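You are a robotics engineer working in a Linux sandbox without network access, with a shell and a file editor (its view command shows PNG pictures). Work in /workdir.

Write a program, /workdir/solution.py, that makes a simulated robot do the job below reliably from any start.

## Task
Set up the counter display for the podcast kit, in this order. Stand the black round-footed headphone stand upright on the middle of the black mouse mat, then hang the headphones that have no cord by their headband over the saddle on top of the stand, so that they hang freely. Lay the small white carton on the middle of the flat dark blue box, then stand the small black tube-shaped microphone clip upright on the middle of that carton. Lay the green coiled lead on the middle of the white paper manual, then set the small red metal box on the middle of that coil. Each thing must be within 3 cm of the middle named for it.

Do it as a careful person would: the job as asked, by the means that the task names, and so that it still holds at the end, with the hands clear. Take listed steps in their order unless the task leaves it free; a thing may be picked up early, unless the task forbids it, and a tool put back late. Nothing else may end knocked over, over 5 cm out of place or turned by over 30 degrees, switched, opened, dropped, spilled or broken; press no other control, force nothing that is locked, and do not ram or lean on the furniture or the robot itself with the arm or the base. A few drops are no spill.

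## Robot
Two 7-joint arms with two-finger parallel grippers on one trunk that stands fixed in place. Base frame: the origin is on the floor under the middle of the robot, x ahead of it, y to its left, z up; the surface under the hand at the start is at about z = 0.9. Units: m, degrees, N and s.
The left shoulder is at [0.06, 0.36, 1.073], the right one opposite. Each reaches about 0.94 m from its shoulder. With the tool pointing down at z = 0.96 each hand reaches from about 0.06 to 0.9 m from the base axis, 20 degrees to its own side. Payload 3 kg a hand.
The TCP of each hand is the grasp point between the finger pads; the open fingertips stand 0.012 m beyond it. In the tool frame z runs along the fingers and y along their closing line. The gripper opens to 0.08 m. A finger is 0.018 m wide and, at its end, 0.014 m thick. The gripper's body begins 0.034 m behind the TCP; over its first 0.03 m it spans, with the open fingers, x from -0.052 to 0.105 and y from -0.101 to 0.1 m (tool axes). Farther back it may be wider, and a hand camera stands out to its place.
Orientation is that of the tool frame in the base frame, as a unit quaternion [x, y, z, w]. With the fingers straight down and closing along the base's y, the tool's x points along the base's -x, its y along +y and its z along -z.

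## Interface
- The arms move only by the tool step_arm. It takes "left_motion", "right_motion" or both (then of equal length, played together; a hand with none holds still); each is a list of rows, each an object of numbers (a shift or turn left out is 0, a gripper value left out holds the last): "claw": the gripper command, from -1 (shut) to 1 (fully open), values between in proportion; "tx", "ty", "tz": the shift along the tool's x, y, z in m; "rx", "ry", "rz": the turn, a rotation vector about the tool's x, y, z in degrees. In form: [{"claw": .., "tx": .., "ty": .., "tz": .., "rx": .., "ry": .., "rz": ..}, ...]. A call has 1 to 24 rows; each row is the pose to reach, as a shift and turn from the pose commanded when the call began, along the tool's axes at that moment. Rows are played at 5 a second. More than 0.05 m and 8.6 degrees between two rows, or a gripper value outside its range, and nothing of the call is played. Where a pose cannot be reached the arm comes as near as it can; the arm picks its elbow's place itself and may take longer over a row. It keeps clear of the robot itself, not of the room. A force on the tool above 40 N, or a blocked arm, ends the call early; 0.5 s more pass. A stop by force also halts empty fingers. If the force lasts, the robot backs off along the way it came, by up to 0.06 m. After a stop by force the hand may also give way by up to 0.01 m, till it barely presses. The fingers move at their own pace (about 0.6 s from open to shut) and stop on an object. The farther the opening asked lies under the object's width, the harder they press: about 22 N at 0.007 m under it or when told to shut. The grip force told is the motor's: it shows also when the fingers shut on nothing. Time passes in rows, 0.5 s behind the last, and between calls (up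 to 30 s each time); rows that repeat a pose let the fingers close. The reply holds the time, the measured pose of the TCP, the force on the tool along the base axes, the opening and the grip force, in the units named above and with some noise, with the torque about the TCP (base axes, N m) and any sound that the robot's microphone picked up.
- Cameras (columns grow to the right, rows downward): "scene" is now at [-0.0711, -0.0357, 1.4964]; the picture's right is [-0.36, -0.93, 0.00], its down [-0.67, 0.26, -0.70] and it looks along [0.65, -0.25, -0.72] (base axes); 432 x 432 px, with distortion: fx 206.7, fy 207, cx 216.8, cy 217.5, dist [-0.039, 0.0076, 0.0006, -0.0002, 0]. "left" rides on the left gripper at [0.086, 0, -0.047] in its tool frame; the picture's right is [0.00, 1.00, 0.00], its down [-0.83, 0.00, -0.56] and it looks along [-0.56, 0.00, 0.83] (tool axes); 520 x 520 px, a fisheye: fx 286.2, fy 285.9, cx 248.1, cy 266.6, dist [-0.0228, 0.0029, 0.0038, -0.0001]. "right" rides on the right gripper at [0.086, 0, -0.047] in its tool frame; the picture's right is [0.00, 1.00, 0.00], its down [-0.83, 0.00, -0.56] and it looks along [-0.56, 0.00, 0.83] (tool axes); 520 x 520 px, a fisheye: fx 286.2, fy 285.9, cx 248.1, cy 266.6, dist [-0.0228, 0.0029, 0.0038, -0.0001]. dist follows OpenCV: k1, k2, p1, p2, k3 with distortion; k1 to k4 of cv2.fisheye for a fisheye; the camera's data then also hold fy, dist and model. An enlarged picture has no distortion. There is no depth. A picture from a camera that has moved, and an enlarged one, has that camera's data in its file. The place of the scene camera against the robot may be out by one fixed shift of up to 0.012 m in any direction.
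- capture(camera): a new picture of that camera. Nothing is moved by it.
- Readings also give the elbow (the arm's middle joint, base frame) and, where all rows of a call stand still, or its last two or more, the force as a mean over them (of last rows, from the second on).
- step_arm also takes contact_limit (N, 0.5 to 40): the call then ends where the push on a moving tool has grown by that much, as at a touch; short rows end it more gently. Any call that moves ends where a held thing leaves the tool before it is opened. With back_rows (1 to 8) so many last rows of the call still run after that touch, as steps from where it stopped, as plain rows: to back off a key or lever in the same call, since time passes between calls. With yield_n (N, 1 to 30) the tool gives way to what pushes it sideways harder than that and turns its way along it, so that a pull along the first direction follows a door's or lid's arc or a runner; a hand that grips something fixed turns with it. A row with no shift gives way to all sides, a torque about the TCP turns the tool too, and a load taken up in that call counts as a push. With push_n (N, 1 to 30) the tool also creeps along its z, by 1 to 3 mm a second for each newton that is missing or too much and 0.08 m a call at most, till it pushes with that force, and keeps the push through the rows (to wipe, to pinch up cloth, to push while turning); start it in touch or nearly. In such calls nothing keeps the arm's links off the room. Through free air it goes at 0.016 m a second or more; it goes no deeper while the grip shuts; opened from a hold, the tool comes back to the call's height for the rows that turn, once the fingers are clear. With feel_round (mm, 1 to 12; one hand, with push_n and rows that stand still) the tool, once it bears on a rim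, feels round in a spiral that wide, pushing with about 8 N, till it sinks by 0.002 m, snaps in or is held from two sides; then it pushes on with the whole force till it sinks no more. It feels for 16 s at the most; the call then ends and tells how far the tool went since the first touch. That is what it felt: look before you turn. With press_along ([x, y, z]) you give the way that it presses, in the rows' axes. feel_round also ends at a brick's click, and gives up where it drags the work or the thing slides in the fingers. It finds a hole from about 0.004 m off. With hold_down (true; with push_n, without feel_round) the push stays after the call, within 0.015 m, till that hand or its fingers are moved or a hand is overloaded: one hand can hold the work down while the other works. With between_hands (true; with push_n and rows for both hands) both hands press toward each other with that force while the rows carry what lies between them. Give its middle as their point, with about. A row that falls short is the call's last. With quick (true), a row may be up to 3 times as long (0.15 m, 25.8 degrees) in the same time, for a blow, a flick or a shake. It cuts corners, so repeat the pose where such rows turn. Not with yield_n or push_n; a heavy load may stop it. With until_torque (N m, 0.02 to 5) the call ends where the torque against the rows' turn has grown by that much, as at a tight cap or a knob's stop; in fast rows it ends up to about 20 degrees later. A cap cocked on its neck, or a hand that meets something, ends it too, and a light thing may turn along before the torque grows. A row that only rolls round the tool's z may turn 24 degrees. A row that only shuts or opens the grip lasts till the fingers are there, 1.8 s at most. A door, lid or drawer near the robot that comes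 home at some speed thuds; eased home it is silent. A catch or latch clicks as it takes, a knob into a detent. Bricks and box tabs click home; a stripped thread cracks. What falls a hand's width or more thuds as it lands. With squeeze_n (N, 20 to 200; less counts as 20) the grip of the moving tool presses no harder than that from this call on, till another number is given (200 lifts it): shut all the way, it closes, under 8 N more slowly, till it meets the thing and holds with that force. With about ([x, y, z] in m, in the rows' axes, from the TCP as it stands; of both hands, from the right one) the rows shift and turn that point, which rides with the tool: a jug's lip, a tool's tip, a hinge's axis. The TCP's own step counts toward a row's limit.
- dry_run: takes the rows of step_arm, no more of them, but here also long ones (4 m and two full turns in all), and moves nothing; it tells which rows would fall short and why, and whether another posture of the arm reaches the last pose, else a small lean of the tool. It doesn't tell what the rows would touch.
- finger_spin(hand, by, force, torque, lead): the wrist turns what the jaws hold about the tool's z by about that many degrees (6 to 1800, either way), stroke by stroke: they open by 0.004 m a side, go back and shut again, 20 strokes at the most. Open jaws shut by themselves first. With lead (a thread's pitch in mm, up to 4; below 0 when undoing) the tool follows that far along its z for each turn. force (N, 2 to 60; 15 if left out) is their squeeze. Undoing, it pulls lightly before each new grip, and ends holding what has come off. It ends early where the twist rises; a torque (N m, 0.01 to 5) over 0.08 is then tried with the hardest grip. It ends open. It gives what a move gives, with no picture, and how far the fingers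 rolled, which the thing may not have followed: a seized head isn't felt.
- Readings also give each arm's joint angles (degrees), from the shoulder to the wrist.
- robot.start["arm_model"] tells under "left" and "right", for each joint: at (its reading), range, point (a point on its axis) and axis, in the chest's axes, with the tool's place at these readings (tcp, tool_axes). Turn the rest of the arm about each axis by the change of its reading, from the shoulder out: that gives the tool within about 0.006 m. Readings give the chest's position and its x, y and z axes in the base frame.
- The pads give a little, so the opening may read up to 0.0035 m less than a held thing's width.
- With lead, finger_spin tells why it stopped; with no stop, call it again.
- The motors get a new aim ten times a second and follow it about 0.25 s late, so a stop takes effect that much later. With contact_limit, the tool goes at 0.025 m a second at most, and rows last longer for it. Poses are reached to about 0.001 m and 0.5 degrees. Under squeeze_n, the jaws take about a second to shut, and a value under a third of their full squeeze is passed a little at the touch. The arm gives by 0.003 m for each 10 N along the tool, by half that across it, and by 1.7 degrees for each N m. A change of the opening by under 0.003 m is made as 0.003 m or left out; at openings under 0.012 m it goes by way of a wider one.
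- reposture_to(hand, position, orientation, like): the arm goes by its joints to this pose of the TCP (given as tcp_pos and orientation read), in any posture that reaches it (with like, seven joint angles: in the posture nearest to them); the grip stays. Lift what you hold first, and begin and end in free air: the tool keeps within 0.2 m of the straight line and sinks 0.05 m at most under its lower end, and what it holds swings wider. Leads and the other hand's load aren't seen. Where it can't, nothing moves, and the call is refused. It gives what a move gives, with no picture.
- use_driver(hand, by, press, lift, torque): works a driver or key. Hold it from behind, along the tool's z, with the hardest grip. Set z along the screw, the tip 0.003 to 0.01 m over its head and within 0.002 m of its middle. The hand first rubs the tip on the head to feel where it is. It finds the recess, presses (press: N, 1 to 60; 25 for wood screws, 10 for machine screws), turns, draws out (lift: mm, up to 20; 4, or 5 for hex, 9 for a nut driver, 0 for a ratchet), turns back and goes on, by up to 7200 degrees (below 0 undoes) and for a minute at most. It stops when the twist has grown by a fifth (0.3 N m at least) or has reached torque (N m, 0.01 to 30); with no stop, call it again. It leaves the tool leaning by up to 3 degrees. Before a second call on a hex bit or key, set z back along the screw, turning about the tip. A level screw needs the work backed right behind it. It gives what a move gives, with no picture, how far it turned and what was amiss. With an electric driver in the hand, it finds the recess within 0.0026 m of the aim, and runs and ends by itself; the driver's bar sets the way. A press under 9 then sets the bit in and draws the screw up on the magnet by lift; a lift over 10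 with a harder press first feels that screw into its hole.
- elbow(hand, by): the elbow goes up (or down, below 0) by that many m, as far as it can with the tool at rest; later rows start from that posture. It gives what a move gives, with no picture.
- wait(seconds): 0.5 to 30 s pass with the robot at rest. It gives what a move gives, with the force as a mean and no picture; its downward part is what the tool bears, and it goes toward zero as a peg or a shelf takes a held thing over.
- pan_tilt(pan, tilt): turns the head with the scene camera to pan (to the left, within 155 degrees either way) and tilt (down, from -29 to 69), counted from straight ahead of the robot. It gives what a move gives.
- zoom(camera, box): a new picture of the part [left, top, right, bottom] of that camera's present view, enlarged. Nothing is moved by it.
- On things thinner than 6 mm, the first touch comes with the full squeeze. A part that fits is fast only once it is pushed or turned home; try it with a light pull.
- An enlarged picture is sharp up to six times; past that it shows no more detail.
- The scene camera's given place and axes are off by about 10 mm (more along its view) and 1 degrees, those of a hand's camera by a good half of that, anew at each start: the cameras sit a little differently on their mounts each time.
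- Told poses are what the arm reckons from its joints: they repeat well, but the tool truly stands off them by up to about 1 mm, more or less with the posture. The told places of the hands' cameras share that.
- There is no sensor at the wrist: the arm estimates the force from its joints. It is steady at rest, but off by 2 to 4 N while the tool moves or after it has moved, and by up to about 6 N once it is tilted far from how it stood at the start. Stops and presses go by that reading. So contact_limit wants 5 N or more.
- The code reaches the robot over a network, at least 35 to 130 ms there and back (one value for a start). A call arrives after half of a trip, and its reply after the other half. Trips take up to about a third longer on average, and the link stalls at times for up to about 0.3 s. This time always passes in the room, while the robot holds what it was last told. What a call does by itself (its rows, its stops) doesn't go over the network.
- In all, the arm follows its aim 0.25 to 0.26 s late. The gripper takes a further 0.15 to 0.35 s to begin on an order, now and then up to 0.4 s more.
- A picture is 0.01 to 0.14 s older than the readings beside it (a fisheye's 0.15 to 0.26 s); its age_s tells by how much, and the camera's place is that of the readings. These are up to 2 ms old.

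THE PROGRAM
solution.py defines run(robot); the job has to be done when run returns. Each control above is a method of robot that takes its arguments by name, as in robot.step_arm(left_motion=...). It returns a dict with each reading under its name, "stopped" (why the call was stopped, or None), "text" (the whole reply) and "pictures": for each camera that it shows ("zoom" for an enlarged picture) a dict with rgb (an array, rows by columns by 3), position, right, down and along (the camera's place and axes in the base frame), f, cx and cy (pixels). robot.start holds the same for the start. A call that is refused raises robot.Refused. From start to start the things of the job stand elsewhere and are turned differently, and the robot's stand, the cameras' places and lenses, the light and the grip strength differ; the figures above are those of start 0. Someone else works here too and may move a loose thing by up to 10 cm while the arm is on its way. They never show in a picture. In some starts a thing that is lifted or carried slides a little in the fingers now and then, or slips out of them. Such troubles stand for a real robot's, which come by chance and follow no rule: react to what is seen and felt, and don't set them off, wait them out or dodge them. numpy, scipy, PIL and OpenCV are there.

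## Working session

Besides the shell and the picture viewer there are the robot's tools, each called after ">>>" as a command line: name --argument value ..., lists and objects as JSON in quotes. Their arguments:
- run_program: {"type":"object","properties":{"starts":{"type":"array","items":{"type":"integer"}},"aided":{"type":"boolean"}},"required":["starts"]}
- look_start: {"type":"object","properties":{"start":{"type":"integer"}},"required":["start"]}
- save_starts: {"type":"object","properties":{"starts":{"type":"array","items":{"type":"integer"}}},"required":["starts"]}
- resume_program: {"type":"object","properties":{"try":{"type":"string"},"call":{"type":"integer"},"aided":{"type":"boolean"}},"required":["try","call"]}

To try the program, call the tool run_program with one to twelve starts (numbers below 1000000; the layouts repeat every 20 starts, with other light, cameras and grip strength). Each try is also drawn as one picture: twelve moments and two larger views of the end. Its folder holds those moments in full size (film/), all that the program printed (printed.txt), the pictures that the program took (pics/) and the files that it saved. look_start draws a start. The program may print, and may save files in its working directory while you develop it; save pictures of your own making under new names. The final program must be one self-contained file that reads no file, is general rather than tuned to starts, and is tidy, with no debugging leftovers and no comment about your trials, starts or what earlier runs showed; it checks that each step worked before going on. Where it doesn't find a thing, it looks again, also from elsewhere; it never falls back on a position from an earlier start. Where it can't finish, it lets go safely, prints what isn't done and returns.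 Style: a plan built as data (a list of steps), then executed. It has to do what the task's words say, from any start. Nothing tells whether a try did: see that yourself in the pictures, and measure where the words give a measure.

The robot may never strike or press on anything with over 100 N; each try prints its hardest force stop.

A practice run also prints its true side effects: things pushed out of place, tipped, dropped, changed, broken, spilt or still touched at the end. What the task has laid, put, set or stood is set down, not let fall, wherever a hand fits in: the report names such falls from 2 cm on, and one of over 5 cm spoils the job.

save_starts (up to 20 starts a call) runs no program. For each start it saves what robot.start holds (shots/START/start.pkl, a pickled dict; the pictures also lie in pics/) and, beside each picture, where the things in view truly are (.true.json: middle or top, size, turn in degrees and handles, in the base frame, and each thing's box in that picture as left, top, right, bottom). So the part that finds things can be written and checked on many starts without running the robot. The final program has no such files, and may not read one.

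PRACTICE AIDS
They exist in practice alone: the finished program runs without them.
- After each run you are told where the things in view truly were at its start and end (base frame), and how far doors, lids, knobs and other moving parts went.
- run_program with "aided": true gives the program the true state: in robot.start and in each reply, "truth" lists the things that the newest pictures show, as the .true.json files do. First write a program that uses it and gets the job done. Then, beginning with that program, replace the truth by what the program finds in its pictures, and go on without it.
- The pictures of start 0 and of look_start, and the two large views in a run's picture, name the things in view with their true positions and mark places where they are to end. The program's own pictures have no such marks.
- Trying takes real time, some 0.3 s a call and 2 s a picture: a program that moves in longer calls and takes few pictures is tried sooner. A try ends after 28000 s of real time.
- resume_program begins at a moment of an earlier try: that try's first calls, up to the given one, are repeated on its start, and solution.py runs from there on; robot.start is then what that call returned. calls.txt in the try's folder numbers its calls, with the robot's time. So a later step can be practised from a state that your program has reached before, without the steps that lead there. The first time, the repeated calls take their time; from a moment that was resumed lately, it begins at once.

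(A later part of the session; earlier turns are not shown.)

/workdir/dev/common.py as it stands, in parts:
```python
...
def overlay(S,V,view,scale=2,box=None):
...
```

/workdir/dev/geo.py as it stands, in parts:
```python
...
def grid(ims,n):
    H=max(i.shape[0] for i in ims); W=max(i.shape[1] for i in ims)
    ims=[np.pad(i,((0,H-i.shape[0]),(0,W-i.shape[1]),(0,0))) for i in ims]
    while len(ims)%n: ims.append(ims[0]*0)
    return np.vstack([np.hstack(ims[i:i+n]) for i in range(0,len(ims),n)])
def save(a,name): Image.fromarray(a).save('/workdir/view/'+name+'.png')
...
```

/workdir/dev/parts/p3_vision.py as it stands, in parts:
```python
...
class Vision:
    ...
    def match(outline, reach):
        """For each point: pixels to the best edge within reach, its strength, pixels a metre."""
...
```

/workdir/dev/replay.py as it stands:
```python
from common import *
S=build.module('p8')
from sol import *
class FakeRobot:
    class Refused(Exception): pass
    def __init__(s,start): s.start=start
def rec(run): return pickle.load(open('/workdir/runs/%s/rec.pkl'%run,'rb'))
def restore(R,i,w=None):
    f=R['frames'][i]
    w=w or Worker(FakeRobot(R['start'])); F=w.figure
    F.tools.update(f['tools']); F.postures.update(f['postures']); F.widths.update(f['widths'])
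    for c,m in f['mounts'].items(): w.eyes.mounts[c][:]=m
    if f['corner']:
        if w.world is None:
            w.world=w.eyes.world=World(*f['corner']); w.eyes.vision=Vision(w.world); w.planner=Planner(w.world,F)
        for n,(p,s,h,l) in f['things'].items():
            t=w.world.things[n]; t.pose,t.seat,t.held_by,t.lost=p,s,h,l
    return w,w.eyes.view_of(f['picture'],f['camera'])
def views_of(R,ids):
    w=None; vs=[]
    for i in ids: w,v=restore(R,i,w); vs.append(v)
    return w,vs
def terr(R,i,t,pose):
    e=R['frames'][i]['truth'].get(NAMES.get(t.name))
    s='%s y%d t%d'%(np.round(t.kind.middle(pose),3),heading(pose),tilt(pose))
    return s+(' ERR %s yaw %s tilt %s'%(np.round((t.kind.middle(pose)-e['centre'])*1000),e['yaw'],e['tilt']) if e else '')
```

```bash
cd /workdir/runs; awk '/PERFORMED stand/{f=1} f{print} /PERFORMED headphones/{exit}' 014_start2/log.txt | cut -c1-190 | grep -v 'capture'
```

```text
[ 60.0 #24] PERFORMED stand True 0.0025
[ 60.0 #24] CHOOSE headphones -> stand right cost 0.0/0.7 lean 0 h 3 4.4s
[ 66.5 #25] reposture_to l dq 0 [0.38 0.32 1.42] w 0.0599 g 0.1 F [-0.3, 1.3, 0.8] 
[ 68.4 #26] reposture_to r dq 1 [ 0.381 -0.399  1.23 ] w 0.0801 g 0.1 F [-0.6, 1.5, 1.6] 
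[ 68.4 #27]   follow headphones close True  q 0.97 n 149 moved 2 mm 0 at [ 0.38  -0.397  1.004] y58 t0 ERR 0 1 0 a0 (tilt 0) 0.0s
[ 70.0 #28] step_arm r rows 4 [ 0.38  -0.398  1.161] w 0.065 g 0.1 F [-0.8, 0.9, 0.9] 
[ 70.0 #29]   follow headphones close True  q 0.96 n 136 moved 0 mm 0 at [ 0.381 -0.397  1.005] y57 t0 ERR 1 1 1 a0 (tilt 0) 0.0s
[ 71.1 #30] step_arm r rows 2 [ 0.381 -0.397  1.148] w 0.065 g 0.0 F [-0.5, 2.3, 3.4] 
[ 73.4 #31] step_arm r rows 9 guard [ 0.381 -0.397  1.106] w 0.065 g 0.0 F [0.1, 1.9, 0.3] 
[ 73.4 #32]   follow headphones close True  q 0.95 n 111 moved 1 mm 1 at [ 0.38  -0.396  1.005] y58 t0 ERR 0 2 1 a1 (tilt 0) 0.0s
[ 75.2 #33] step_arm r rows 2 [ 0.381 -0.397  1.105] w 0.0358 g 25.9 F [0.2, 2.0, 0.5] 
[ 77.1 #34] step_arm r rows 18 [ 0.391 -0.321  1.154] w 0.0 g 18.7 F [-2.8, 2.0, 0.9] stopped in row 7 (right hand): the held thing left the tool; the commanded pose is now the measured one
[ 78.6 #35] wait r [ 0.391 -0.321  1.154] w 0.0 g 17.7 F [-0.9, 2.0, 1.1] 
[ 80.0 #36] step_arm r rows 4 [ 0.391 -0.321  1.223] w 0.0801 g 0.0 F [0.5, 0.8, -1.2] 
[ 80.0 #36] PRINT hang the headphones over the stand's saddle: the headphones has slipped out of the fingers
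[ 82.0 #37] reposture_to r dq 1 [ 0.38 -0.5   1.42] w 0.0801 g 0.0 F [0.1, 2.8, -1.1] 
[ 82.0 #40]   seek headphones 0.25 q 0.97 n 538 at [ 0.519 -0.452  0.937] y49 t100 ERR -1 -1 0 a-1 (tilt 101) 1.3s
[ 82.0 #40] CHOOSE headphones -> counter right cost 1.5/7.0 lean 25 h 3 5.9s
[ 92.3 #41] reposture_to r dq 11 [ 0.541 -0.391  1.085] w 0.0801 g 0.1 F [-0.7, 3.4, 1.2] 
[ 92.3 #42]   follow headphones close True  q 0.94 n 139 moved 2 mm 1 at [ 0.521 -0.453  0.938] y49 t100 ERR 1 -2 1 a0 (tilt 101) 0.0s
[ 93.8 #43] step_arm r rows 4 [ 0.542 -0.392  1.016] w 0.07 g 0.0 F [-0.6, 3.4, -0.6] 
[ 93.8 #44]   follow headphones close True  q 0.85 n 128 moved 1 mm 0 at [ 0.52  -0.453  0.938] y49 t100 ERR 0 -2 1 a0 (tilt 101) 0.0s
[ 94.9 #45] step_arm r rows 2 [ 0.537 -0.389  1.005] w 0.07 g 0.1 F [0.2, 1.3, 0.0] 
[ 97.3 #46] step_arm r rows 9 guard [ 0.523 -0.376  0.966] w 0.07 g 0.0 F [0.2, 4.2, -0.7] 
[ 97.3 #47]   seek headphones 0.13 q 0.80 n 45 at [ 0.478 -0.417  1.005] y50 t0 ERR -42 34 68 a0 (tilt 101) 0.6s
[ 97.3 #47]   follow headphones close True  q 0.74 n 65 moved 1 mm 0 at [ 0.521 -0.453  0.938] y50 t100 ERR 1 -2 1 a0 (tilt 101) 0.7s
[ 99.9 #48] step_arm r rows 2 [ 0.523 -0.377  0.966] w 0.051 g 26.3 F [-0.2, 3.9, -1.1] 
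[105.6 #49] step_arm r rows 24 [ 0.479 -0.377  0.975] w 0.051 g 26.3 F [1.4, 1.9, -1.3] 
[106.3 #50] step_arm r rows 1 [ 0.48  -0.378  0.974] w 0.051 g 25.9 F [2.0, 2.6, -0.7] 
[106.3 #51]   held headphones q 0.84 n 75 moved 0 mm 0 at [ 0.455 -0.436  1.026] y49 t0 ERR -1 0 1 a0 (tilt 1)
[107.5 #52] step_arm r rows 2 [ 0.48  -0.378  0.966] w 0.051 g 25.6 F [-0.3, 1.7, -1.6] 
[109.8 #53] step_arm r rows 13 guard [ 0.48  -0.378  0.953] w 0.051 g 25.8 F [1.1, 3.0, 1.3] stopped in row 9 (right hand): the force on the tool changed by as much as was asked; the command
[109.8 #53]   lowered True dz 1.0
[111.2 #54] step_arm r rows 2 [ 0.48  -0.378  0.953] w 0.07 g 0.1 F [0.9, 2.2, 1.8] 
[113.3 #55] step_arm r rows 8 [ 0.438 -0.343  1.037] w 0.07 g 0.1 F [1.5, 3.8, 0.9] 
[113.3 #56]   seek headphones 0.13 q 0.94 n 169 at [ 0.595 -0.556  0.937] y49 t100 ERR -1 -2 -1 a-1 (tilt 100) 0.6s
[113.3 #56]   follow headphones close True  q 0.94 n 169 moved 99 mm 100 at [ 0.595 -0.556  0.937] y49 t100 ERR -1 -2 -1 a-1 (tilt 100) 0.7s
[113.3 #56] CHOOSE headphones -> counter right cost 1.5/4.3 lean 25 h 10 5.1s
[122.9 #57] reposture_to r dq 2 [ 0.538 -0.586  1.086] w 0.07 g 0.1 F [-0.3, 2.4, -0.3] 
[122.9 #58]   follow headphones close True  q 0.95 n 124 moved 1 mm 0 at [ 0.596 -0.556  0.938] y49 t100 ERR 0 -2 0 a-1 (tilt 100) 0.0s
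[124.4 #59] step_arm r rows 4 [ 0.539 -0.587  1.015] w 0.07 g 0.0 F [-1.6, 2.1, -2.7] 
[124.4 #60]   follow headphones close True  q 0.89 n 106 moved 1 mm 0 at [ 0.596 -0.555  0.938] y49 t100 ERR 0 -1 0 a-1 (tilt 100) 0.0s
[125.6 #61] step_arm r rows 2 [ 0.534 -0.582  1.005] w 0.07 g 0.1 F [-0.4, 0.9, 0.2] 
[127.9 #62] step_arm r rows 9 guard [ 0.521 -0.57   0.966] w 0.07 g 0.1 F [1.5, 2.8, -0.2] 
[127.9 #63]   follow headphones close True  q 0.84 n 56 moved 2 mm 0 at [ 0.596 -0.558  0.938] y48 t100 ERR 0 -4 0 a-1 (tilt 100) 0.0s
[129.9 #64] step_arm r rows 2 [ 0.521 -0.57   0.966] w 0.0512 g 26.0 F [2.0, 2.9, -0.3] 
[129.9 #64] PRINT hang the headphones over the stand's saddle: there is no clear way for the headphones
[132.0 #65] step_arm r rows 17 guard [ 0.521 -0.57   0.966] w 0.0512 g 26.1 F [1.2, 2.7, -0.1] stopped in row 2 (right hand): the force on the tool changed by as much as was asked; the comma
[133.3 #66] step_arm r rows 2 [ 0.521 -0.57   0.966] w 0.0711 g 0.0 F [1.5, 2.9, -0.1] 
[135.5 #67] step_arm r rows 8 [ 0.538 -0.586  1.085] w 0.0711 g 0.0 F [-1.0, 1.5, -2.1] 
[138.6 #68] reposture_to r dq 0 [ 0.38 -0.5   1.42] w 0.0711 g 0.1 F [-1.2, 2.6, -1.3] 
[138.6 #71]   seek headphones 0.25 q 0.96 n 443 at [ 0.597 -0.556  0.937] y49 t100 ERR 1 -2 -1 a0 (tilt 100) 1.8s
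[138.6 #71] CHOOSE headphones -> counter right cost 1.4/5.5 lean 25 h 8 4.1s
[147.8 #72] reposture_to r dq 1 [ 0.618 -0.495  1.085] w 0.0711 g 0.1 F [0.1, 3.3, 0.0] 
[147.8 #73]   follow headphones close True  q 0.95 n 146 moved 2 mm 0 at [ 0.597 -0.556  0.938] y50 t100 ERR 1 -2 0 a0 (tilt 100) 0.1s
[149.4 #74] step_arm r rows 4 [ 0.618 -0.494  1.016] w 0.0711 g 0.0 F [-0.2, 2.3, -0.8] 
[149.4 #75]   follow headphones close True  q 0.87 n 136 moved 2 mm 1 at [ 0.595 -0.555  0.938] y50 t100 ERR -1 -1 0 a1 (tilt 100) 0.1s
[150.5 #76] step_arm r rows 2 [ 0.611 -0.49   1.006] w 0.0711 g 0.1 F [0.1, 0.6, -0.7] 
[152.8 #77] step_arm r rows 9 guard [ 0.597 -0.478  0.967] w 0.0711 g 0.0 F [0.2, 2.9, -0.5] 
[152.8 #78]   seek headphones 0.13 q 0.75 n 48 at [ 0.554 -0.52   1.005] y50 t0 ERR -42 34 67 a0 (tilt 100) 0.5s
[152.8 #78]   follow headphones close True  q 0.77 n 68 moved 2 mm 0 at [ 0.597 -0.556  0.938] y50 t100 ERR 1 -2 0 a1 (tilt 100) 0.5s
[155.6 #79] step_arm r rows 2 [ 0.597 -0.478  0.966] w 0.0512 g 26.8 F [0.2, 2.7, -0.7] 
[161.1 #80] step_arm r rows 24 [ 0.53  -0.427  1.041] w 0.0512 g 25.9 F [1.0, 2.3, -1.5] 
[162.7 #81] step_arm r rows 5 [ 0.529 -0.428  0.973] w 0.0512 g 25.3 F [0.1, 1.1, -1.4] 
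[162.7 #82]   held headphones q 0.84 n 74 moved 0 mm 0 at [ 0.505 -0.486  1.026] y49 t0 ERR -1 0 1 a0 (tilt 1)
[163.8 #83] step_arm r rows 2 [ 0.53  -0.427  0.966] w 0.0512 g 25.9 F [0.4, 1.7, -1.2] 
[166.4 #84] step_arm r rows 14 guard [ 0.53  -0.427  0.951] w 0.0512 g 25.4 F [1.5, 2.2, 1.6] stopped in row 10 (right hand): the force on the tool changed by as much as was asked; the comma
[166.4 #84]   lowered True dz 0.4
[167.8 #85] step_arm r rows 2 [ 0.53  -0.428  0.951] w 0.0703 g 0.1 F [1.5, 2.3, 1.4] 
[169.9 #86] step_arm r rows 8 [ 0.488 -0.393  1.036] w 0.0703 g 0.0 F [2.2, 3.2, 1.3] 
[169.9 #87]   seek headphones 0.13 q 0.77 n 105 at [ 0.457 -0.445  0.937] y-131 t100 ERR -38 30 -66 a0 (tilt 9) 0.7s
[169.9 #87]   follow headphones close True  q 0.77 n 105 moved 69 mm 179 at [ 0.457 -0.445  0.937] y-131 t100 ERR -38 30 -66 a0 (tilt 9) 0.8s
[169.9 #87]   seek coil 0.13 q 0.00 n 0  0.0s
[169.9 #87]   follow coil far False LOST q 0.00 n 271 moved 0 mm 0 at [ 0.68  -0.708  0.915] y-136 t0 ERR 0 -1 0 a1 (tilt 0) 0.2s
[169.9 #87]   seek manual 0.13 q 0.90 n 43 at [ 0.275 -0.738  0.907] y73 t2 ERR -86 -10 0 a-85 (tilt 2) 0.1s
[169.9 #87]   follow manual far True  q 0.90 n 43 moved 86 mm 85 at [ 0.275 -0.738  0.907] y73 t2 ERR -86 -10 0 a-85 (tilt 2) 0.1s
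[169.9 #87] CHOOSE headphones -> stand right cost 1.1/2.4 lean 10 h 8 5.2s
[179.1 #88] reposture_to r dq 16 [ 0.45  -0.515  1.093] w 0.0703 g 0.1 F [0.3, 2.3, 1.0] stopped (right hand): the force on the tool passed its limit at 40 N (the readings are from after the
[179.1 #88] PRINT hang the headphones over the stand's saddle: stopped (right hand): the force on the tool passed its limit at 40 N (the readings are from after the stop); the commanded pose
[179.1 #88] CHOOSE headphones -> stand right cost 1.1/2.4 lean 10 h 8 3.0s
[183.2 #89] reposture_to r dq 1 [ 0.448 -0.518  1.091] w 0.0703 g 0.1 F [-0.2, 3.6, 0.1] 
[183.2 #90]   seek manual 0.13 q 0.77 n 114 at [ 0.358 -0.75   0.91 ] y161 t7 ERR 1 -15 3 a6 (tilt 2) 0.1s
[183.2 #90]   follow manual far False LOST q 0.03 n 74 moved 0 mm 0 at [ 0.275 -0.738  0.907] y73 t2 ERR -82 -3 0 a-81 (tilt 2) 0.1s
[183.2 #90]   seek headphones 0.13 q 0.81 n 140 at [ 0.348 -0.544  0.939] y-115 t100 ERR 1 -1 0 a0 (tilt 101) 0.4s
[183.2 #90]   follow headphones close True  q 0.81 n 140 moved 121 mm 15 at [ 0.348 -0.544  0.939] y-115 t100 ERR 1 -1 0 a0 (tilt 101) 0.4s
[183.2 #90] PRINT hang the headphones over the stand's saddle: the headphones has moved
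[183.2 #90] CHOOSE headphones -> stand right cost 1.2/2.5 lean 10 h 3 2.7s
[188.2 #91] reposture_to r dq 1 [ 0.359 -0.616  1.093] w 0.0703 g 0.0 F [0.7, 2.3, 2.3] 
[188.2 #92]   seek manual 0.13 q 0.96 n 122 at [ 0.358 -0.737  0.907] y155 t2 ERR 1 -2 0 a0 (tilt 2) 0.1s
[188.2 #92]   follow manual far True  q 0.96 n 122 moved 83 mm 81 at [ 0.358 -0.737  0.907] y155 t2 ERR 1 -2 0 a0 (tilt 2) 0.1s
[188.2 #92]   follow headphones close True  q 0.92 n 189 moved 3 mm 2 at [ 0.348 -0.544  0.938] y-114 t100 ERR 1 -1 -1 a2 (tilt 101) 0.0s
[189.9 #93] step_arm r rows 4 [ 0.361 -0.616  1.022] w 0.0703 g 0.1 F [-0.1, 0.9, 1.1] 
[189.9 #94]   follow headphones close True  q 0.94 n 149 moved 1 mm 0 at [ 0.347 -0.544  0.938] y-114 t100 ERR 0 -1 -1 a1 (tilt 101) 0.0s
[191.0 #95] step_arm r rows 2 [ 0.362 -0.617  1.011] w 0.0703 g 0.1 F [-0.6, 2.3, 1.2] 
[193.3 #96] step_arm r rows 9 guard [ 0.369 -0.62   0.969] w 0.0703 g 0.1 F [-0.7, 4.0, 1.8] 
[193.3 #97]   follow headphones close True  q 0.91 n 71 moved 1 mm 0 at [ 0.348 -0.545  0.937] y-114 t100 ERR 1 -2 -2 a1 (tilt 101) 0.0s
[195.3 #98] step_arm r rows 2 [ 0.369 -0.621  0.969] w 0.0524 g 26.3 F [-0.8, 4.1, 2.1] 
[197.8 #99] step_arm r rows 24 [ 0.369 -0.502  1.002] w 0.0353 g 25.5 F [-0.9, 0.3, 3.3] stopped in row 9 (right hand): the held thing left the tool; the commanded pose is now the measured o
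[199.4 #100] wait r [ 0.369 -0.502  1.002] w 0.035 g 25.2 F [-1.0, 0.3, 2.9] 
[199.4 #100] PRINT hang the headphones over the stand's saddle: stopped in row 9 (right hand): the held thing left the tool; the commanded pose is now the measured one
[200.4 #101] step_arm r rows 22 guard [ 0.371 -0.503  1.005] w 0.0274 g 4.6 F [0.0, 2.2, 9.4] stopped in row 2 (right hand): the force on the tool changed by as much as was asked; the comman
[202.7 #102] step_arm r rows 2 [ 0.371 -0.503  1.008] w 0.0476 g 0.0 F [-0.2, 2.8, 1.8] 
[204.8 #103] step_arm r rows 8 [ 0.376 -0.516  1.125] w 0.0476 g 0.1 F [0.8, 1.9, -0.3] 
[207.1 #104] reposture_to r dq 2 [ 0.38 -0.5   1.42] w 0.0476 g 0.1 F [-1.9, 2.5, 0.4] 
[207.1 #107]   seek headphones 0.25 q 0.96 n 758 at [ 0.37  -0.427  0.937] y-125 t100 ERR -1 -1 0 a0 (tilt 101) 1.3s
[207.1 #107] CHOOSE headphones -> stand right cost 2.2/3.6 lean 10 h 8 3.6s
[214.9 #108] reposture_to r dq 0 [ 0.369 -0.5    1.092] w 0.0476 g 0.0 F [-0.7, 2.9, 3.5] 
[214.9 #109]   follow headphones close True  q 0.92 n 191 moved 2 mm 1 at [ 0.371 -0.428  0.938] y-124 t100 ERR 0 -2 1 a0 (tilt 101) 0.0s
[216.4 #110] step_arm r rows 4 [ 0.371 -0.501  1.021] w 0.0697 g 0.1 F [1.3, 3.9, 1.9] 
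[216.4 #111]   follow headphones close True  q 0.93 n 129 moved 1 mm 0 at [ 0.371 -0.427  0.938] y-124 t100 ERR 0 -1 1 a0 (tilt 101) 0.0s
[217.5 #112] step_arm r rows 2 [ 0.373 -0.502  1.011] w 0.0697 g 0.0 F [0.0, 1.9, 3.2] 
[219.9 #113] step_arm r rows 9 guard [ 0.379 -0.506  0.968] w 0.0697 g 0.2 F [1.0, 1.8, 1.4] 
[219.9 #114]   follow headphones close True  q 0.87 n 70 moved 1 mm 0 at [ 0.37  -0.427  0.938] y-124 t100 ERR -1 -1 1 a0 (tilt 101) 0.0s
[221.9 #115] step_arm r rows 2 [ 0.379 -0.506  0.968] w 0.0512 g 25.9 F [1.5, 1.7, 1.5] 
[227.3 #116] step_arm r rows 24 [ 0.369 -0.148  1.042] w 0.0512 g 25.9 F [-2.2, 2.4, -6.4] 
[228.7 #117] step_arm r rows 4 [ 0.368 -0.149  0.996] w 0.0512 g 26.3 F [-4.2, 2.3, -4.7] 
[228.7 #118]   held headphones q 0.81 n 41 moved 0 mm 0 at [ 0.42  -0.113  1.052] y-162 t0 ERR 1 -2 0 a0 (tilt 1)
[228.7 #118]   follow stand close True  q 0.85 n 66 moved 9 mm 1 at [ 0.398 -0.03   1.014] y16 t0 ERR 0 10 0 a0 (tilt 0) 0.0s
[231.7 #119] step_arm r rows 11 [ 0.346 -0.067  0.995] w 0.0512 g 26.2 F [-2.8, 3.4, -5.3] 
[231.7 #120]   held headphones q 0.75 n 43 moved 0 mm 0 at [ 0.398 -0.031  1.052] y-163 t0 ERR 0 -1 0 a0 (tilt 1)
[231.7 #120]   follow stand close True  q 0.88 n 45 moved 10 mm 1 at [ 0.398 -0.04   1.014] y15 t0 ERR 0 0 0 a-1 (tilt 0) 0.0s
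[232.8 #121] step_arm r rows 2 [ 0.346 -0.076  0.988] w 0.0512 g 26.0 F [-1.8, 4.0, -4.7] 
[235.4 #122] step_arm r rows 14 guard [ 0.346 -0.076  0.974] w 0.0512 g 25.9 F [-2.2, 2.8, -2.5] stopped in row 10 (right hand): the force on the tool changed by as much as was asked; the co
[235.4 #122]   lowered True dz 1.4
[236.7 #123] step_arm r rows 2 [ 0.345 -0.076  0.974] w 0.0703 g 0.0 F [-4.3, 1.7, -1.5] 
[238.9 #124] step_arm r rows 8 [ 0.36  -0.13   1.045] w 0.0703 g 0.0 F [-1.9, 2.7, -2.6] 
[238.9 #125]   follow headphones close True  q 0.92 n 148 moved 1 mm 0 at [ 0.399 -0.041  1.03 ] y-164 t0 ERR 2 -1 -2 a0 (tilt 0) 0.0s
[238.9 #125]   follow stand close True  q 0.92 n 84 moved 4 mm 1 at [ 0.397 -0.045  1.013] y15 t0 ERR -1 -5 -1 a-2 (tilt 0) 0.0s
[238.9 #125] PERFORMED headphones True 0.0046
```

View /workdir/runs/014_start2/film.png

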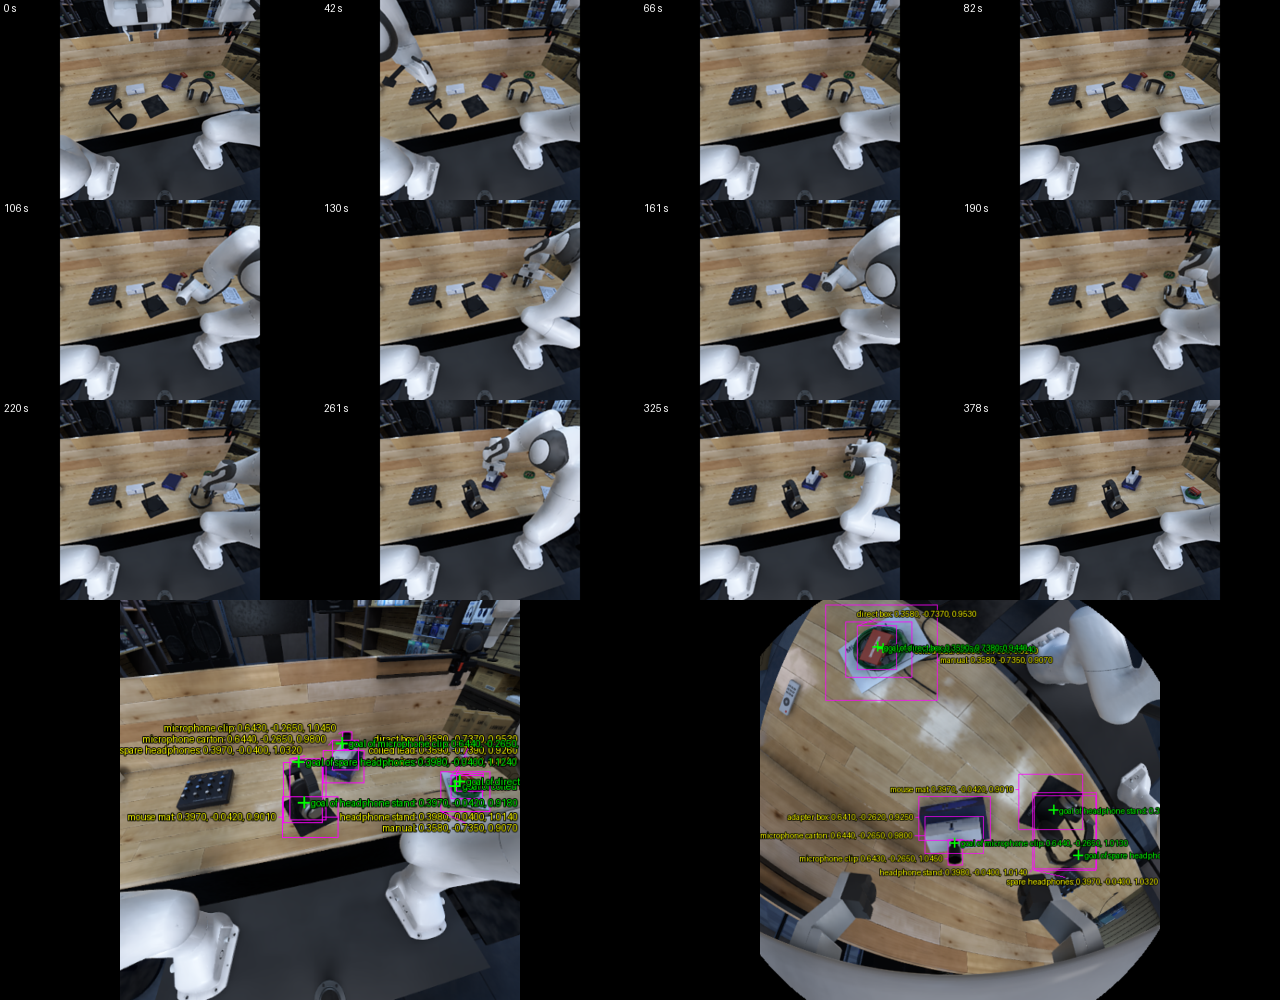

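```bash
cd /workdir/runs; cat > ../dev/lg <<'E'
#!/bin/bash
# lg RUN from to : compact log between call numbers
awk -v a=$2 -v b=$3 '{match($0,/#[0-9]+/); n=substr($0,RSTART+1,RLENGTH-1)+0; if(n>=a && n<=b) print}' /workdir/runs/$1/log.txt | sed -E 's/^\[ *[0-9.]+ (#[0-9]+)\]/\1/; s/ +/ /g; s/; the command.*//; s/ [0-9.]+s$//; s/stopped in row ([0-9]+) \((left|right) hand\): /STOP\1 /; s/the force on the tool changed.*/touch/; s/step_arm/step/; s/reposture_to/repo/' | awk '/capture/{printf "{%s %s} ",$3,$5; next} {print}' | cut -c1-200
E
chmod +x ../dev/lg; grep -n 'PRINT\|PERFORMED' 014_start2/log.txt | tail -16 | cut -c1-100; ../dev/lg 014_start2 160 176
```

```text
153:[183.2 #90] PRINT hang the headphones over the stand's saddle: the headphones has moved
170:[199.4 #100] PRINT hang the headphones over the stand's saddle: stopped in row 9 (right hand): t
208:[238.9 #125] PERFORMED headphones True 0.0046
235:[267.8 #141] PERFORMED carton True 0.0045
261:[299.7 #157] PERFORMED clip True 0.0007
274:[313.2 #166] PRINT lay the coiled lead on the manual: the fingers met something on their way to 
285:[321.0 #173] PRINT lay the coiled lead on the manual: the fingers met something on their way to 
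296:[328.9 #180] PRINT lay the coiled lead on the manual: the fingers met something on their way to 
321:[349.0 #195] PERFORMED coil True 0.0037
347:[375.7 #211] PERFORMED red box True 0.0009
349:[378.1 #212] PRINT done: stand the headphone stand on the mouse mat
350:[378.1 #212] PRINT done: hang the headphones over the stand's saddle
351:[378.1 #212] PRINT done: lay the carton on the blue box
352:[378.1 #212] PRINT done: stand the microphone clip on the carton
353:[378.1 #212] PRINT done: lay the coiled lead on the manual
354:[378.1 #212] PRINT done: set the red box on the coil
#160 repo r dq 1 [ 0.733 -0.741 1.047] w 0.0652 g 0.0 F [-1.0, 2.7, 2.6] 
{right 55} #161 follow coil close True q 0.85 n 308 moved 2 mm 0 at [ 0.68 -0.71 0.915] y-135 t0 ERR 0 -3 0 a1 (tilt 0)
#162 step r rows 4 [ 0.732 -0.743 0.976] w 0.0252 g 0.0 F [0.4, 2.3, 2.4] 
{right 56} #163 follow coil close True q 0.88 n 261 moved 1 mm 0 at [ 0.679 -0.71 0.915] y-135 t0 ERR -1 -3 0 a1 (tilt 0)
#164 step r rows 2 [ 0.732 -0.744 0.966] w 0.0252 g 0.0 F [1.0, 0.8, -0.1] 
#165 step r rows 9 guard [ 0.731 -0.744 0.942] w 0.0255 g 0.4 F [1.1, 1.6, 0.8] STOP7 touch
#166 step r rows 6 [ 0.731 -0.745 1.047] w 0.0252 g 0.0 F [-0.5, 2.0, 0.4] 
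#166 PRINT lay the coiled lead on the manual: the fingers met something on their way to the coil
#166 CHOOSE coil -> manual right cost 0.2/0.4 lean 0 h 3
#167 repo r dq 1 [ 0.732 -0.744 1.047] w 0.0252 g 0.1 F [0.2, 2.8, 0.9] 
{right 57} #168 follow coil close True q 0.85 n 306 moved 1 mm 0 at [ 0.68 -0.711 0.915] y-135 t0 ERR 0 -4 0 a1 (tilt 0)
#169 step r rows 4 [ 0.732 -0.744 0.977] w 0.0252 g 0.0 F [0.5, 3.6, 0.9] 
{right 58} #170 follow coil close True q 0.88 n 263 moved 1 mm 0 at [ 0.679 -0.71 0.915] y-135 t0 ERR -1 -3 0 a2 (tilt 0)
#171 step r rows 2 [ 0.732 -0.743 0.964] w 0.0252 g 0.0 F [-0.9, 1.4, -0.4] 
#172 step r rows 9 guard [ 0.732 -0.744 0.942] w 0.0252 g 0.1 F [0.5, 3.3, 1.5] STOP7 touch
#173 step r rows 6 [ 0.732 -0.744 1.047] w 0.0252 g 0.0 F [1.0, 2.8, 1.3] 
#173 PRINT lay the coiled lead on the manual: the fingers met something on their way to the coil
#173 CHOOSE coil -> manual right cost 0.2/0.4 lean 0 h 3
#174 repo r dq 2 [ 0.732 -0.744 1.047] w 0.0252 g 0.1 F [0.1, 3.3, -1.1] 
{right 59} #175 follow coil close True q 0.85 n 306 moved 1 mm 0 at [ 0.68 -0.71 0.915] y-135 t0 ERR 0 -3 0 a2 (tilt 0)
#176 step r rows 4 [ 0.732 -0.743 0.978] w 0.0252 g 0.0 F [0.8, 1.3, -0.1] 
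```

```bash
cd /workdir/runs; ../dev/lg 014_start3 9 22;  echo; grep  'PRINT\|PERFORMED' 014_start3/log.txt | head -6 | cut -c1-100
```

```text
{scene 4} #9 corner 0.3080000000000002 -0.9610000000000176 23.8s {'left': [-1.8, -6.0, 2.0, -0.2, 0.7, -0.7], 'right': [-6.4, -5.2, 3.9, -1.2, -0.1, -0.4], 'scene': [4.5, 3.5, 0.6, -1.1, -0.9, 0.9]}
#9 blue box q 0.90 n 1211 at [ 0.751 -0.122 0.923] y109 t0 ERR 1 3 -2 a0 (tilt 0)
#9 red box q 0.95 n 450 at [ 0.664 -0.282 0.91 ] y-18 t0 ERR 0 4 -2 a0 (tilt 0)
#9 coil q 0.93 n 1996 at [ 0.719 -0.512 0.914] y36 t0 ERR -1 2 -1 a1 (tilt 0)
#9 manual q 0.96 n 705 at [ 0.391 -0.5 0.908] y91 t0 ERR 0 1 1 a1 (tilt 2)
#9 carton q 0.97 n 788 at [0.818 0.116 0.93 ] y0 t0 ERR 1 3 0 a0 (tilt 0)
#9 mixer q 0.98 n 1069 at [0.67 0.524 0.925] y89 t0
#9 headphones q 0.96 n 1481 at [ 0.416 -0.249 1.003] y6 t0 ERR 0 2 -1 a0 (tilt 0)
#9 mat q 0.98 n 876 at [0.415 0.006 0.9 ] y44 t0 ERR -1 2 -1 a0 (tilt 0)
#9 stand q 0.99 n 1158 at [0.569 0.2 1.01 ] y-177 t0 ERR 0 2 -1 a0 (tilt 0)
#9 clip q 0.99 n 354 at [0.466 0.353 0.935] y11 t0 ERR -1 3 0 a0 (tilt 0)
#9 CHOOSE stand -> mat left cost 0.0/1.0 lean 0 h 3
#10 repo l dq 1 [0.568 0.195 1.242] w 0.08 g 0.1 F [0.5, 0.5, 0.7] 
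{left 5} #11 follow stand close True q 0.96 n 109 moved 2 mm 0 at [0.57 0.198 1.011] y-177 t0 ERR 1 0 0 a0 (tilt 0)
#12 step l rows 4 [0.57 0.196 1.172] w 0.06 g 0.2 F [0.5, 0.4, 0.5] 
{left 6} #13 seek stand 0.13 q 0.96 n 109 at [0.583 0.257 1.011] y-177 t0 ERR -3 -9 0 a0 (tilt 0)
#13 follow stand close True q 0.96 n 109 moved 61 mm 1 at [0.583 0.257 1.011] y-177 t0 ERR -3 -9 0 a0 (tilt 0)
#14 step l rows 5 [0.569 0.194 1.242] w 0.06 g 0.1 F [-1.9, -0.6, -1.4] 
#14 PRINT stand the headphone stand on the mouse mat: the stand has moved
#14 CHOOSE stand -> mat left cost 0.0/1.0 lean 0 h 3
#15 repo l dq 2 [0.583 0.254 1.243] w 0.06 g 0.1 F [0.1, -0.7, 0.1] 
{left 7} #16 follow stand close True q 0.95 n 96 moved 27 mm 0 at [0.59 0.283 1.011] y-177 t0 ERR 0 2 0 a0 (tilt 0)
#16 PRINT stand the headphone stand on the mouse mat: the stand has moved
#16 CHOOSE stand -> mat left cost 0.0/1.0 lean 0 h 3
#17 repo l dq 2 [0.589 0.28 1.242] w 0.06 g 0.2 F [-0.4, -0.9, -0.8] 
{left 8} #18 follow stand close True q 0.94 n 87 moved 3 mm 0 at [0.59 0.28 1.011] y-176 t0 ERR 0 -1 0 a0 (tilt 0)
#19 step l rows 4 [0.591 0.277 1.172] w 0.06 g 0.0 F [0.2, -0.3, -0.5] 
{left 9} #20 follow stand close True q 0.94 n 88 moved 0 mm 0 at [0.59 0.28 1.011] y-176 t0 ERR 0 -1 0 a0 (tilt 0)
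#21 step l rows 2 [0.591 0.277 1.16 ] w 0.06 g 0.0 F [0.6, 0.1, 0.4] 
#22 step l rows 9 guard [0.589 0.277 1.117] w 0.06 g 0.0 F [-0.4, -1.3, 0.6] 

[ 46.3 #14] PRINT stand the headphone stand on the mouse mat: the stand has moved
[ 53.5 #16] PRINT stand the headphone stand on the mouse mat: the stand has moved
[ 86.8 #32] PERFORMED stand True 0.0025
[122.1 #50] PERFORMED headphones True 0.0037
[144.7 #59] PRINT lay the carton on the blue box: the carton is not where it was
[166.2 #71] PRINT lay the carton on the blue box: the carton is not where it was
```

```bash
cd /workdir/runs; ../dev/lg 014_start3 50 72; echo; grep  'PRINT' 014_start6/log.txt | head -2 | cut -c1-100;  grep  'PRINT' 014_start8/log.txt | head -2 | cut -c1-100; grep  'PRINT' 014_start11/log.txt | head -1 | cut -c1-100
```

```text
{right 18} #50 seek headphones 0.13 q 0.54 n 123 at [ 0.42 -0.009 0.937] y-47 t100 ERR 6 -16 -95 a-61 (tilt 1)
#50 follow headphones close True q 0.77 n 61 moved 5 mm 4 at [0.416 0.003 1.031] y11 t0 ERR 2 -4 -1 a-3 (tilt 1)
#50 follow stand close True q 0.85 n 56 moved 1 mm 2 at [0.414 0.007 1.015] y16 t0 ERR 0 1 1 a2 (tilt 0)
#50 PERFORMED headphones True 0.0037
#50 CHOOSE carton -> blue box left cost 1.2/6.3 lean 14 h 3
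#51 repo r dq 2 [ 0.38 -0.5 1.42] w 0.065 g 0.2 F [2.5, 1.1, -0.7] 
#52 repo l dq 1 [0.818 0.145 1.07 ] w 0.06 g 0.1 F [0.1, 0.3, -0.3] 
{left 19} #53 seek carton 0.13 q 0.69 n 116 at [0.816 0.115 0.932] y0 t0 ERR -1 2 2 a0 (tilt 0)
#53 follow carton close True q 0.69 n 116 moved 3 mm 0 at [0.816 0.115 0.932] y0 t0 ERR -1 2 2 a0 (tilt 0)
#54 step l rows 4 [0.817 0.144 1.002] w 0.08 g 0.1 F [1.0, -0.2, -0.1] 
{left 20} #55 seek carton 0.13 q 0.68 n 116 at [0.816 0.115 0.931] y0 t0 ERR -1 2 1 a0 (tilt 0)
#55 follow carton close True q 0.68 n 116 moved 1 mm 0 at [0.816 0.115 0.931] y0 t0 ERR -1 2 1 a0 (tilt 0)
#56 step l rows 2 [0.816 0.142 0.99 ] w 0.08 g 0.0 F [1.3, 0.2, 0.0] 
#57 step l rows 9 guard [0.816 0.129 0.948] w 0.08 g 0.0 F [0.4, 0.8, -0.9] 
{left 21} #58 seek carton 0.13 q 0.21 n 77 at [0.897 0.063 0.93 ] y23 t0 ERR 80 -50 0 a23 (tilt 0)
#58 follow carton close False LOST q 0.32 n 69 moved 0 mm 0 at [0.816 0.115 0.931] y0 t0 ERR -1 2 1 a0 (tilt 0)
#59 step l rows 6 [0.817 0.144 1.071] w 0.08 g 0.2 F [-0.5, 0.6, -1.4] 
#59 PRINT lay the carton on the blue box: the carton is not where it was
#60 repo l dq 0 [0.38 0.32 1.42] w 0.08 g 0.1 F [0.9, -0.5, -0.1] 
{left 22} {right 23} {scene 24} #63 seek carton 0.25 q 0.95 n 348 at [0.815 0.116 0.93 ] y0 t0 ERR -2 3 0 a1 (tilt 0)
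#63 CHOOSE carton -> blue box left cost 1.0/6.1 lean 14 h 3
#64 repo l dq 0 [0.815 0.145 1.07 ] w 0.08 g 0.1 F [-0.2, 0.5, -1.4] 
{left 25} #65 seek carton 0.13 q 0.72 n 116 at [0.816 0.116 0.932] y0 t0 ERR -1 3 2 a0 (tilt 0)
#65 follow carton close True q 0.71 n 116 moved 2 mm 1 at [0.816 0.117 0.932] y0 t0 ERR -1 4 2 a0 (tilt 0)
#66 step l rows 4 [0.817 0.146 1.003] w 0.08 g 0.0 F [-0.2, 0.1, -0.7] 
{left 26} #67 seek carton 0.13 q 0.69 n 116 at [0.816 0.114 0.931] y0 t0 ERR -1 1 1 a0 (tilt 0)
#67 follow carton close True q 0.69 n 116 moved 2 mm 0 at [0.816 0.115 0.931] y0 t0 ERR -1 2 1 a0 (tilt 0)
#68 step l rows 2 [0.816 0.141 0.99 ] w 0.08 g 0.1 F [0.3, -0.2, -0.4] 
#69 step l rows 9 guard [0.817 0.129 0.948] w 0.08 g 0.1 F [-0.1, 0.3, -1.0] 
{left 27} #70 seek carton 0.13 q 0.20 n 65 at [0.911 0.058 0.93 ] y31 t0 ERR 94 -55 0 a32 (tilt 0)
#70 follow carton close False LOST q 0.33 n 71 moved 0 mm 0 at [0.816 0.115 0.931] y0 t0 ERR -1 2 1 a0 (tilt 0)
#71 step l rows 6 [0.816 0.144 1.071] w 0.08 g 0.0 F [0.8, 0.7, -0.8] 
#71 PRINT lay the carton on the blue box: the carton is not where it was
#72 repo l dq 0 [0.38 0.32 1.42] w 0.08 g 0.0 F [1.0, -0.4, 1.2] 

[ 51.2 #20] PRINT stand the headphone stand on the mouse mat: the stand has slipped out of the finge
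[123.4 #65] PRINT lay the carton on the blue box: the carton is not where it was
[124.6 #63] PRINT stand the microphone clip on the carton: the clip has moved
[133.7 #66] PRINT stand the microphone clip on the carton: the clip has moved
[221.6 #119] PRINT set the red box on the coil: the red box has slipped out of the fingers
```

```bash
cd /workdir/dev; cat > show.py <<'E'
from replay import *
import sys
ims=[]
for a in sys.argv[1:]:
    run,ids=a.split(':'); R=rec(run)
    for i in map(int,ids.split(',')):
        w,v=restore(R,i); im=overlay(S,w.eyes.vision,v,scale=1 if len(sys.argv)>9 else 1)
        im=cv2.resize(im,(520,520)); cv2.putText(im,'%s %d'%(run,i),(5,20),0,0.6,(255,255,0),1); ims.append(im)
save(grid(ims,min(3,len(ims))),'a')
E
python show.py 014_start3:19,20,21,18 014_start2:55,56; ./lg 014_start6 58 66; ./lg 014_start8 59 68
```

```text
#58 repo r dq 2 [0.634 0.075 1.072] w 0.065 g 0.2 F [1.2, -0.5, 1.7] 
{right 22} #59 follow carton close True q 0.92 n 92 moved 3 mm 0 at [0.631 0.076 0.931] y0 t0 ERR -2 -1 1 a0 (tilt 0)
#60 step r rows 4 [0.63 0.077 1.003] w 0.0799 g 0.1 F [1.4, -0.7, 0.6] 
{right 23} #61 follow carton close True q 0.95 n 92 moved 1 mm 0 at [0.631 0.077 0.932] y0 t0 ERR -2 0 2 a0 (tilt 0)
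#62 step r rows 2 [0.631 0.076 0.992] w 0.0799 g 0.1 F [0.8, 1.4, 0.5] 
#63 step r rows 9 guard [0.631 0.077 0.948] w 0.0799 g 0.0 F [-0.3, 1.6, 2.4] 
{right 24} #64 follow carton close False q 0.83 n 24 moved 0 mm 0 at [0.631 0.077 0.932] y0 t0 ERR -2 0 2 a0 (tilt 0)
#65 step r rows 6 [0.631 0.077 1.075] w 0.0799 g 0.0 F [0.6, 2.1, 1.5] 
#65 PRINT lay the carton on the blue box: the carton is not where it was
#66 repo r dq 2 [ 0.381 -0.5 1.42 ] w 0.0799 g 0.1 F [1.5, 0.4, -0.2] 
#59 repo l dq 1 [0.408 0.48 1.075] w 0.0597 g 0.1 F [0.6, 1.0, -0.3] 
{left 21} #60 follow clip close True q 0.90 n 43 moved 4 mm 0 at [0.395 0.478 0.935] y-3 t0 ERR 1 0 0 a0 (tilt 0)
#61 step l rows 4 [0.41 0.477 1.007] w 0.0647 g 0.2 F [-0.2, 0.0, 1.5] 
{left 22} #62 seek clip 0.13 q 0.86 n 32 at [0.434 0.426 0.935] y1 t0 ERR -15 20 0 a0 (tilt 0)
#62 follow clip close True q 0.86 n 32 moved 65 mm 5 at [0.434 0.426 0.935] y1 t0 ERR -15 20 0 a0 (tilt 0)
#63 step l rows 5 [0.409 0.477 1.076] w 0.0647 g 0.1 F [1.0, -0.4, 0.2] 
#63 PRINT stand the microphone clip on the carton: the clip has moved
#63 CHOOSE clip -> carton right cost 0.6/2.6 lean 29 h 13
#64 repo l dq 0 [0.38 0.32 1.42] w 0.0647 g 0.0 F [1.8, 0.5, 0.1] 
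#65 repo r dq 1 [0.421 0.402 1.07 ] w 0.0798 g 0.0 F [1.9, -0.2, 0.5] 
{right 23} #66 follow mixer far True q 0.91 n 49 moved 20 mm 4 at [0.668 0.369 0.927] y-3 t0
#66 follow clip close True q 0.90 n 47 moved 27 mm 0 at [0.452 0.406 0.935] y1 t0 ERR 3 0 0 a0 (tilt 0)
#66 PRINT stand the microphone clip on the carton: the clip has moved
#66 CHOOSE clip -> carton right cost 0.6/2.6 lean 29 h 13
#67 repo r dq 2 [0.438 0.382 1.07 ] w 0.0798 g 0.0 F [3.8, 0.2, -0.7] 
{right 24} #68 follow clip close True q 0.91 n 48 moved 2 mm 0 at [0.45 0.406 0.935] y1 t0 ERR 1 0 0 a0 (tilt 0)
```

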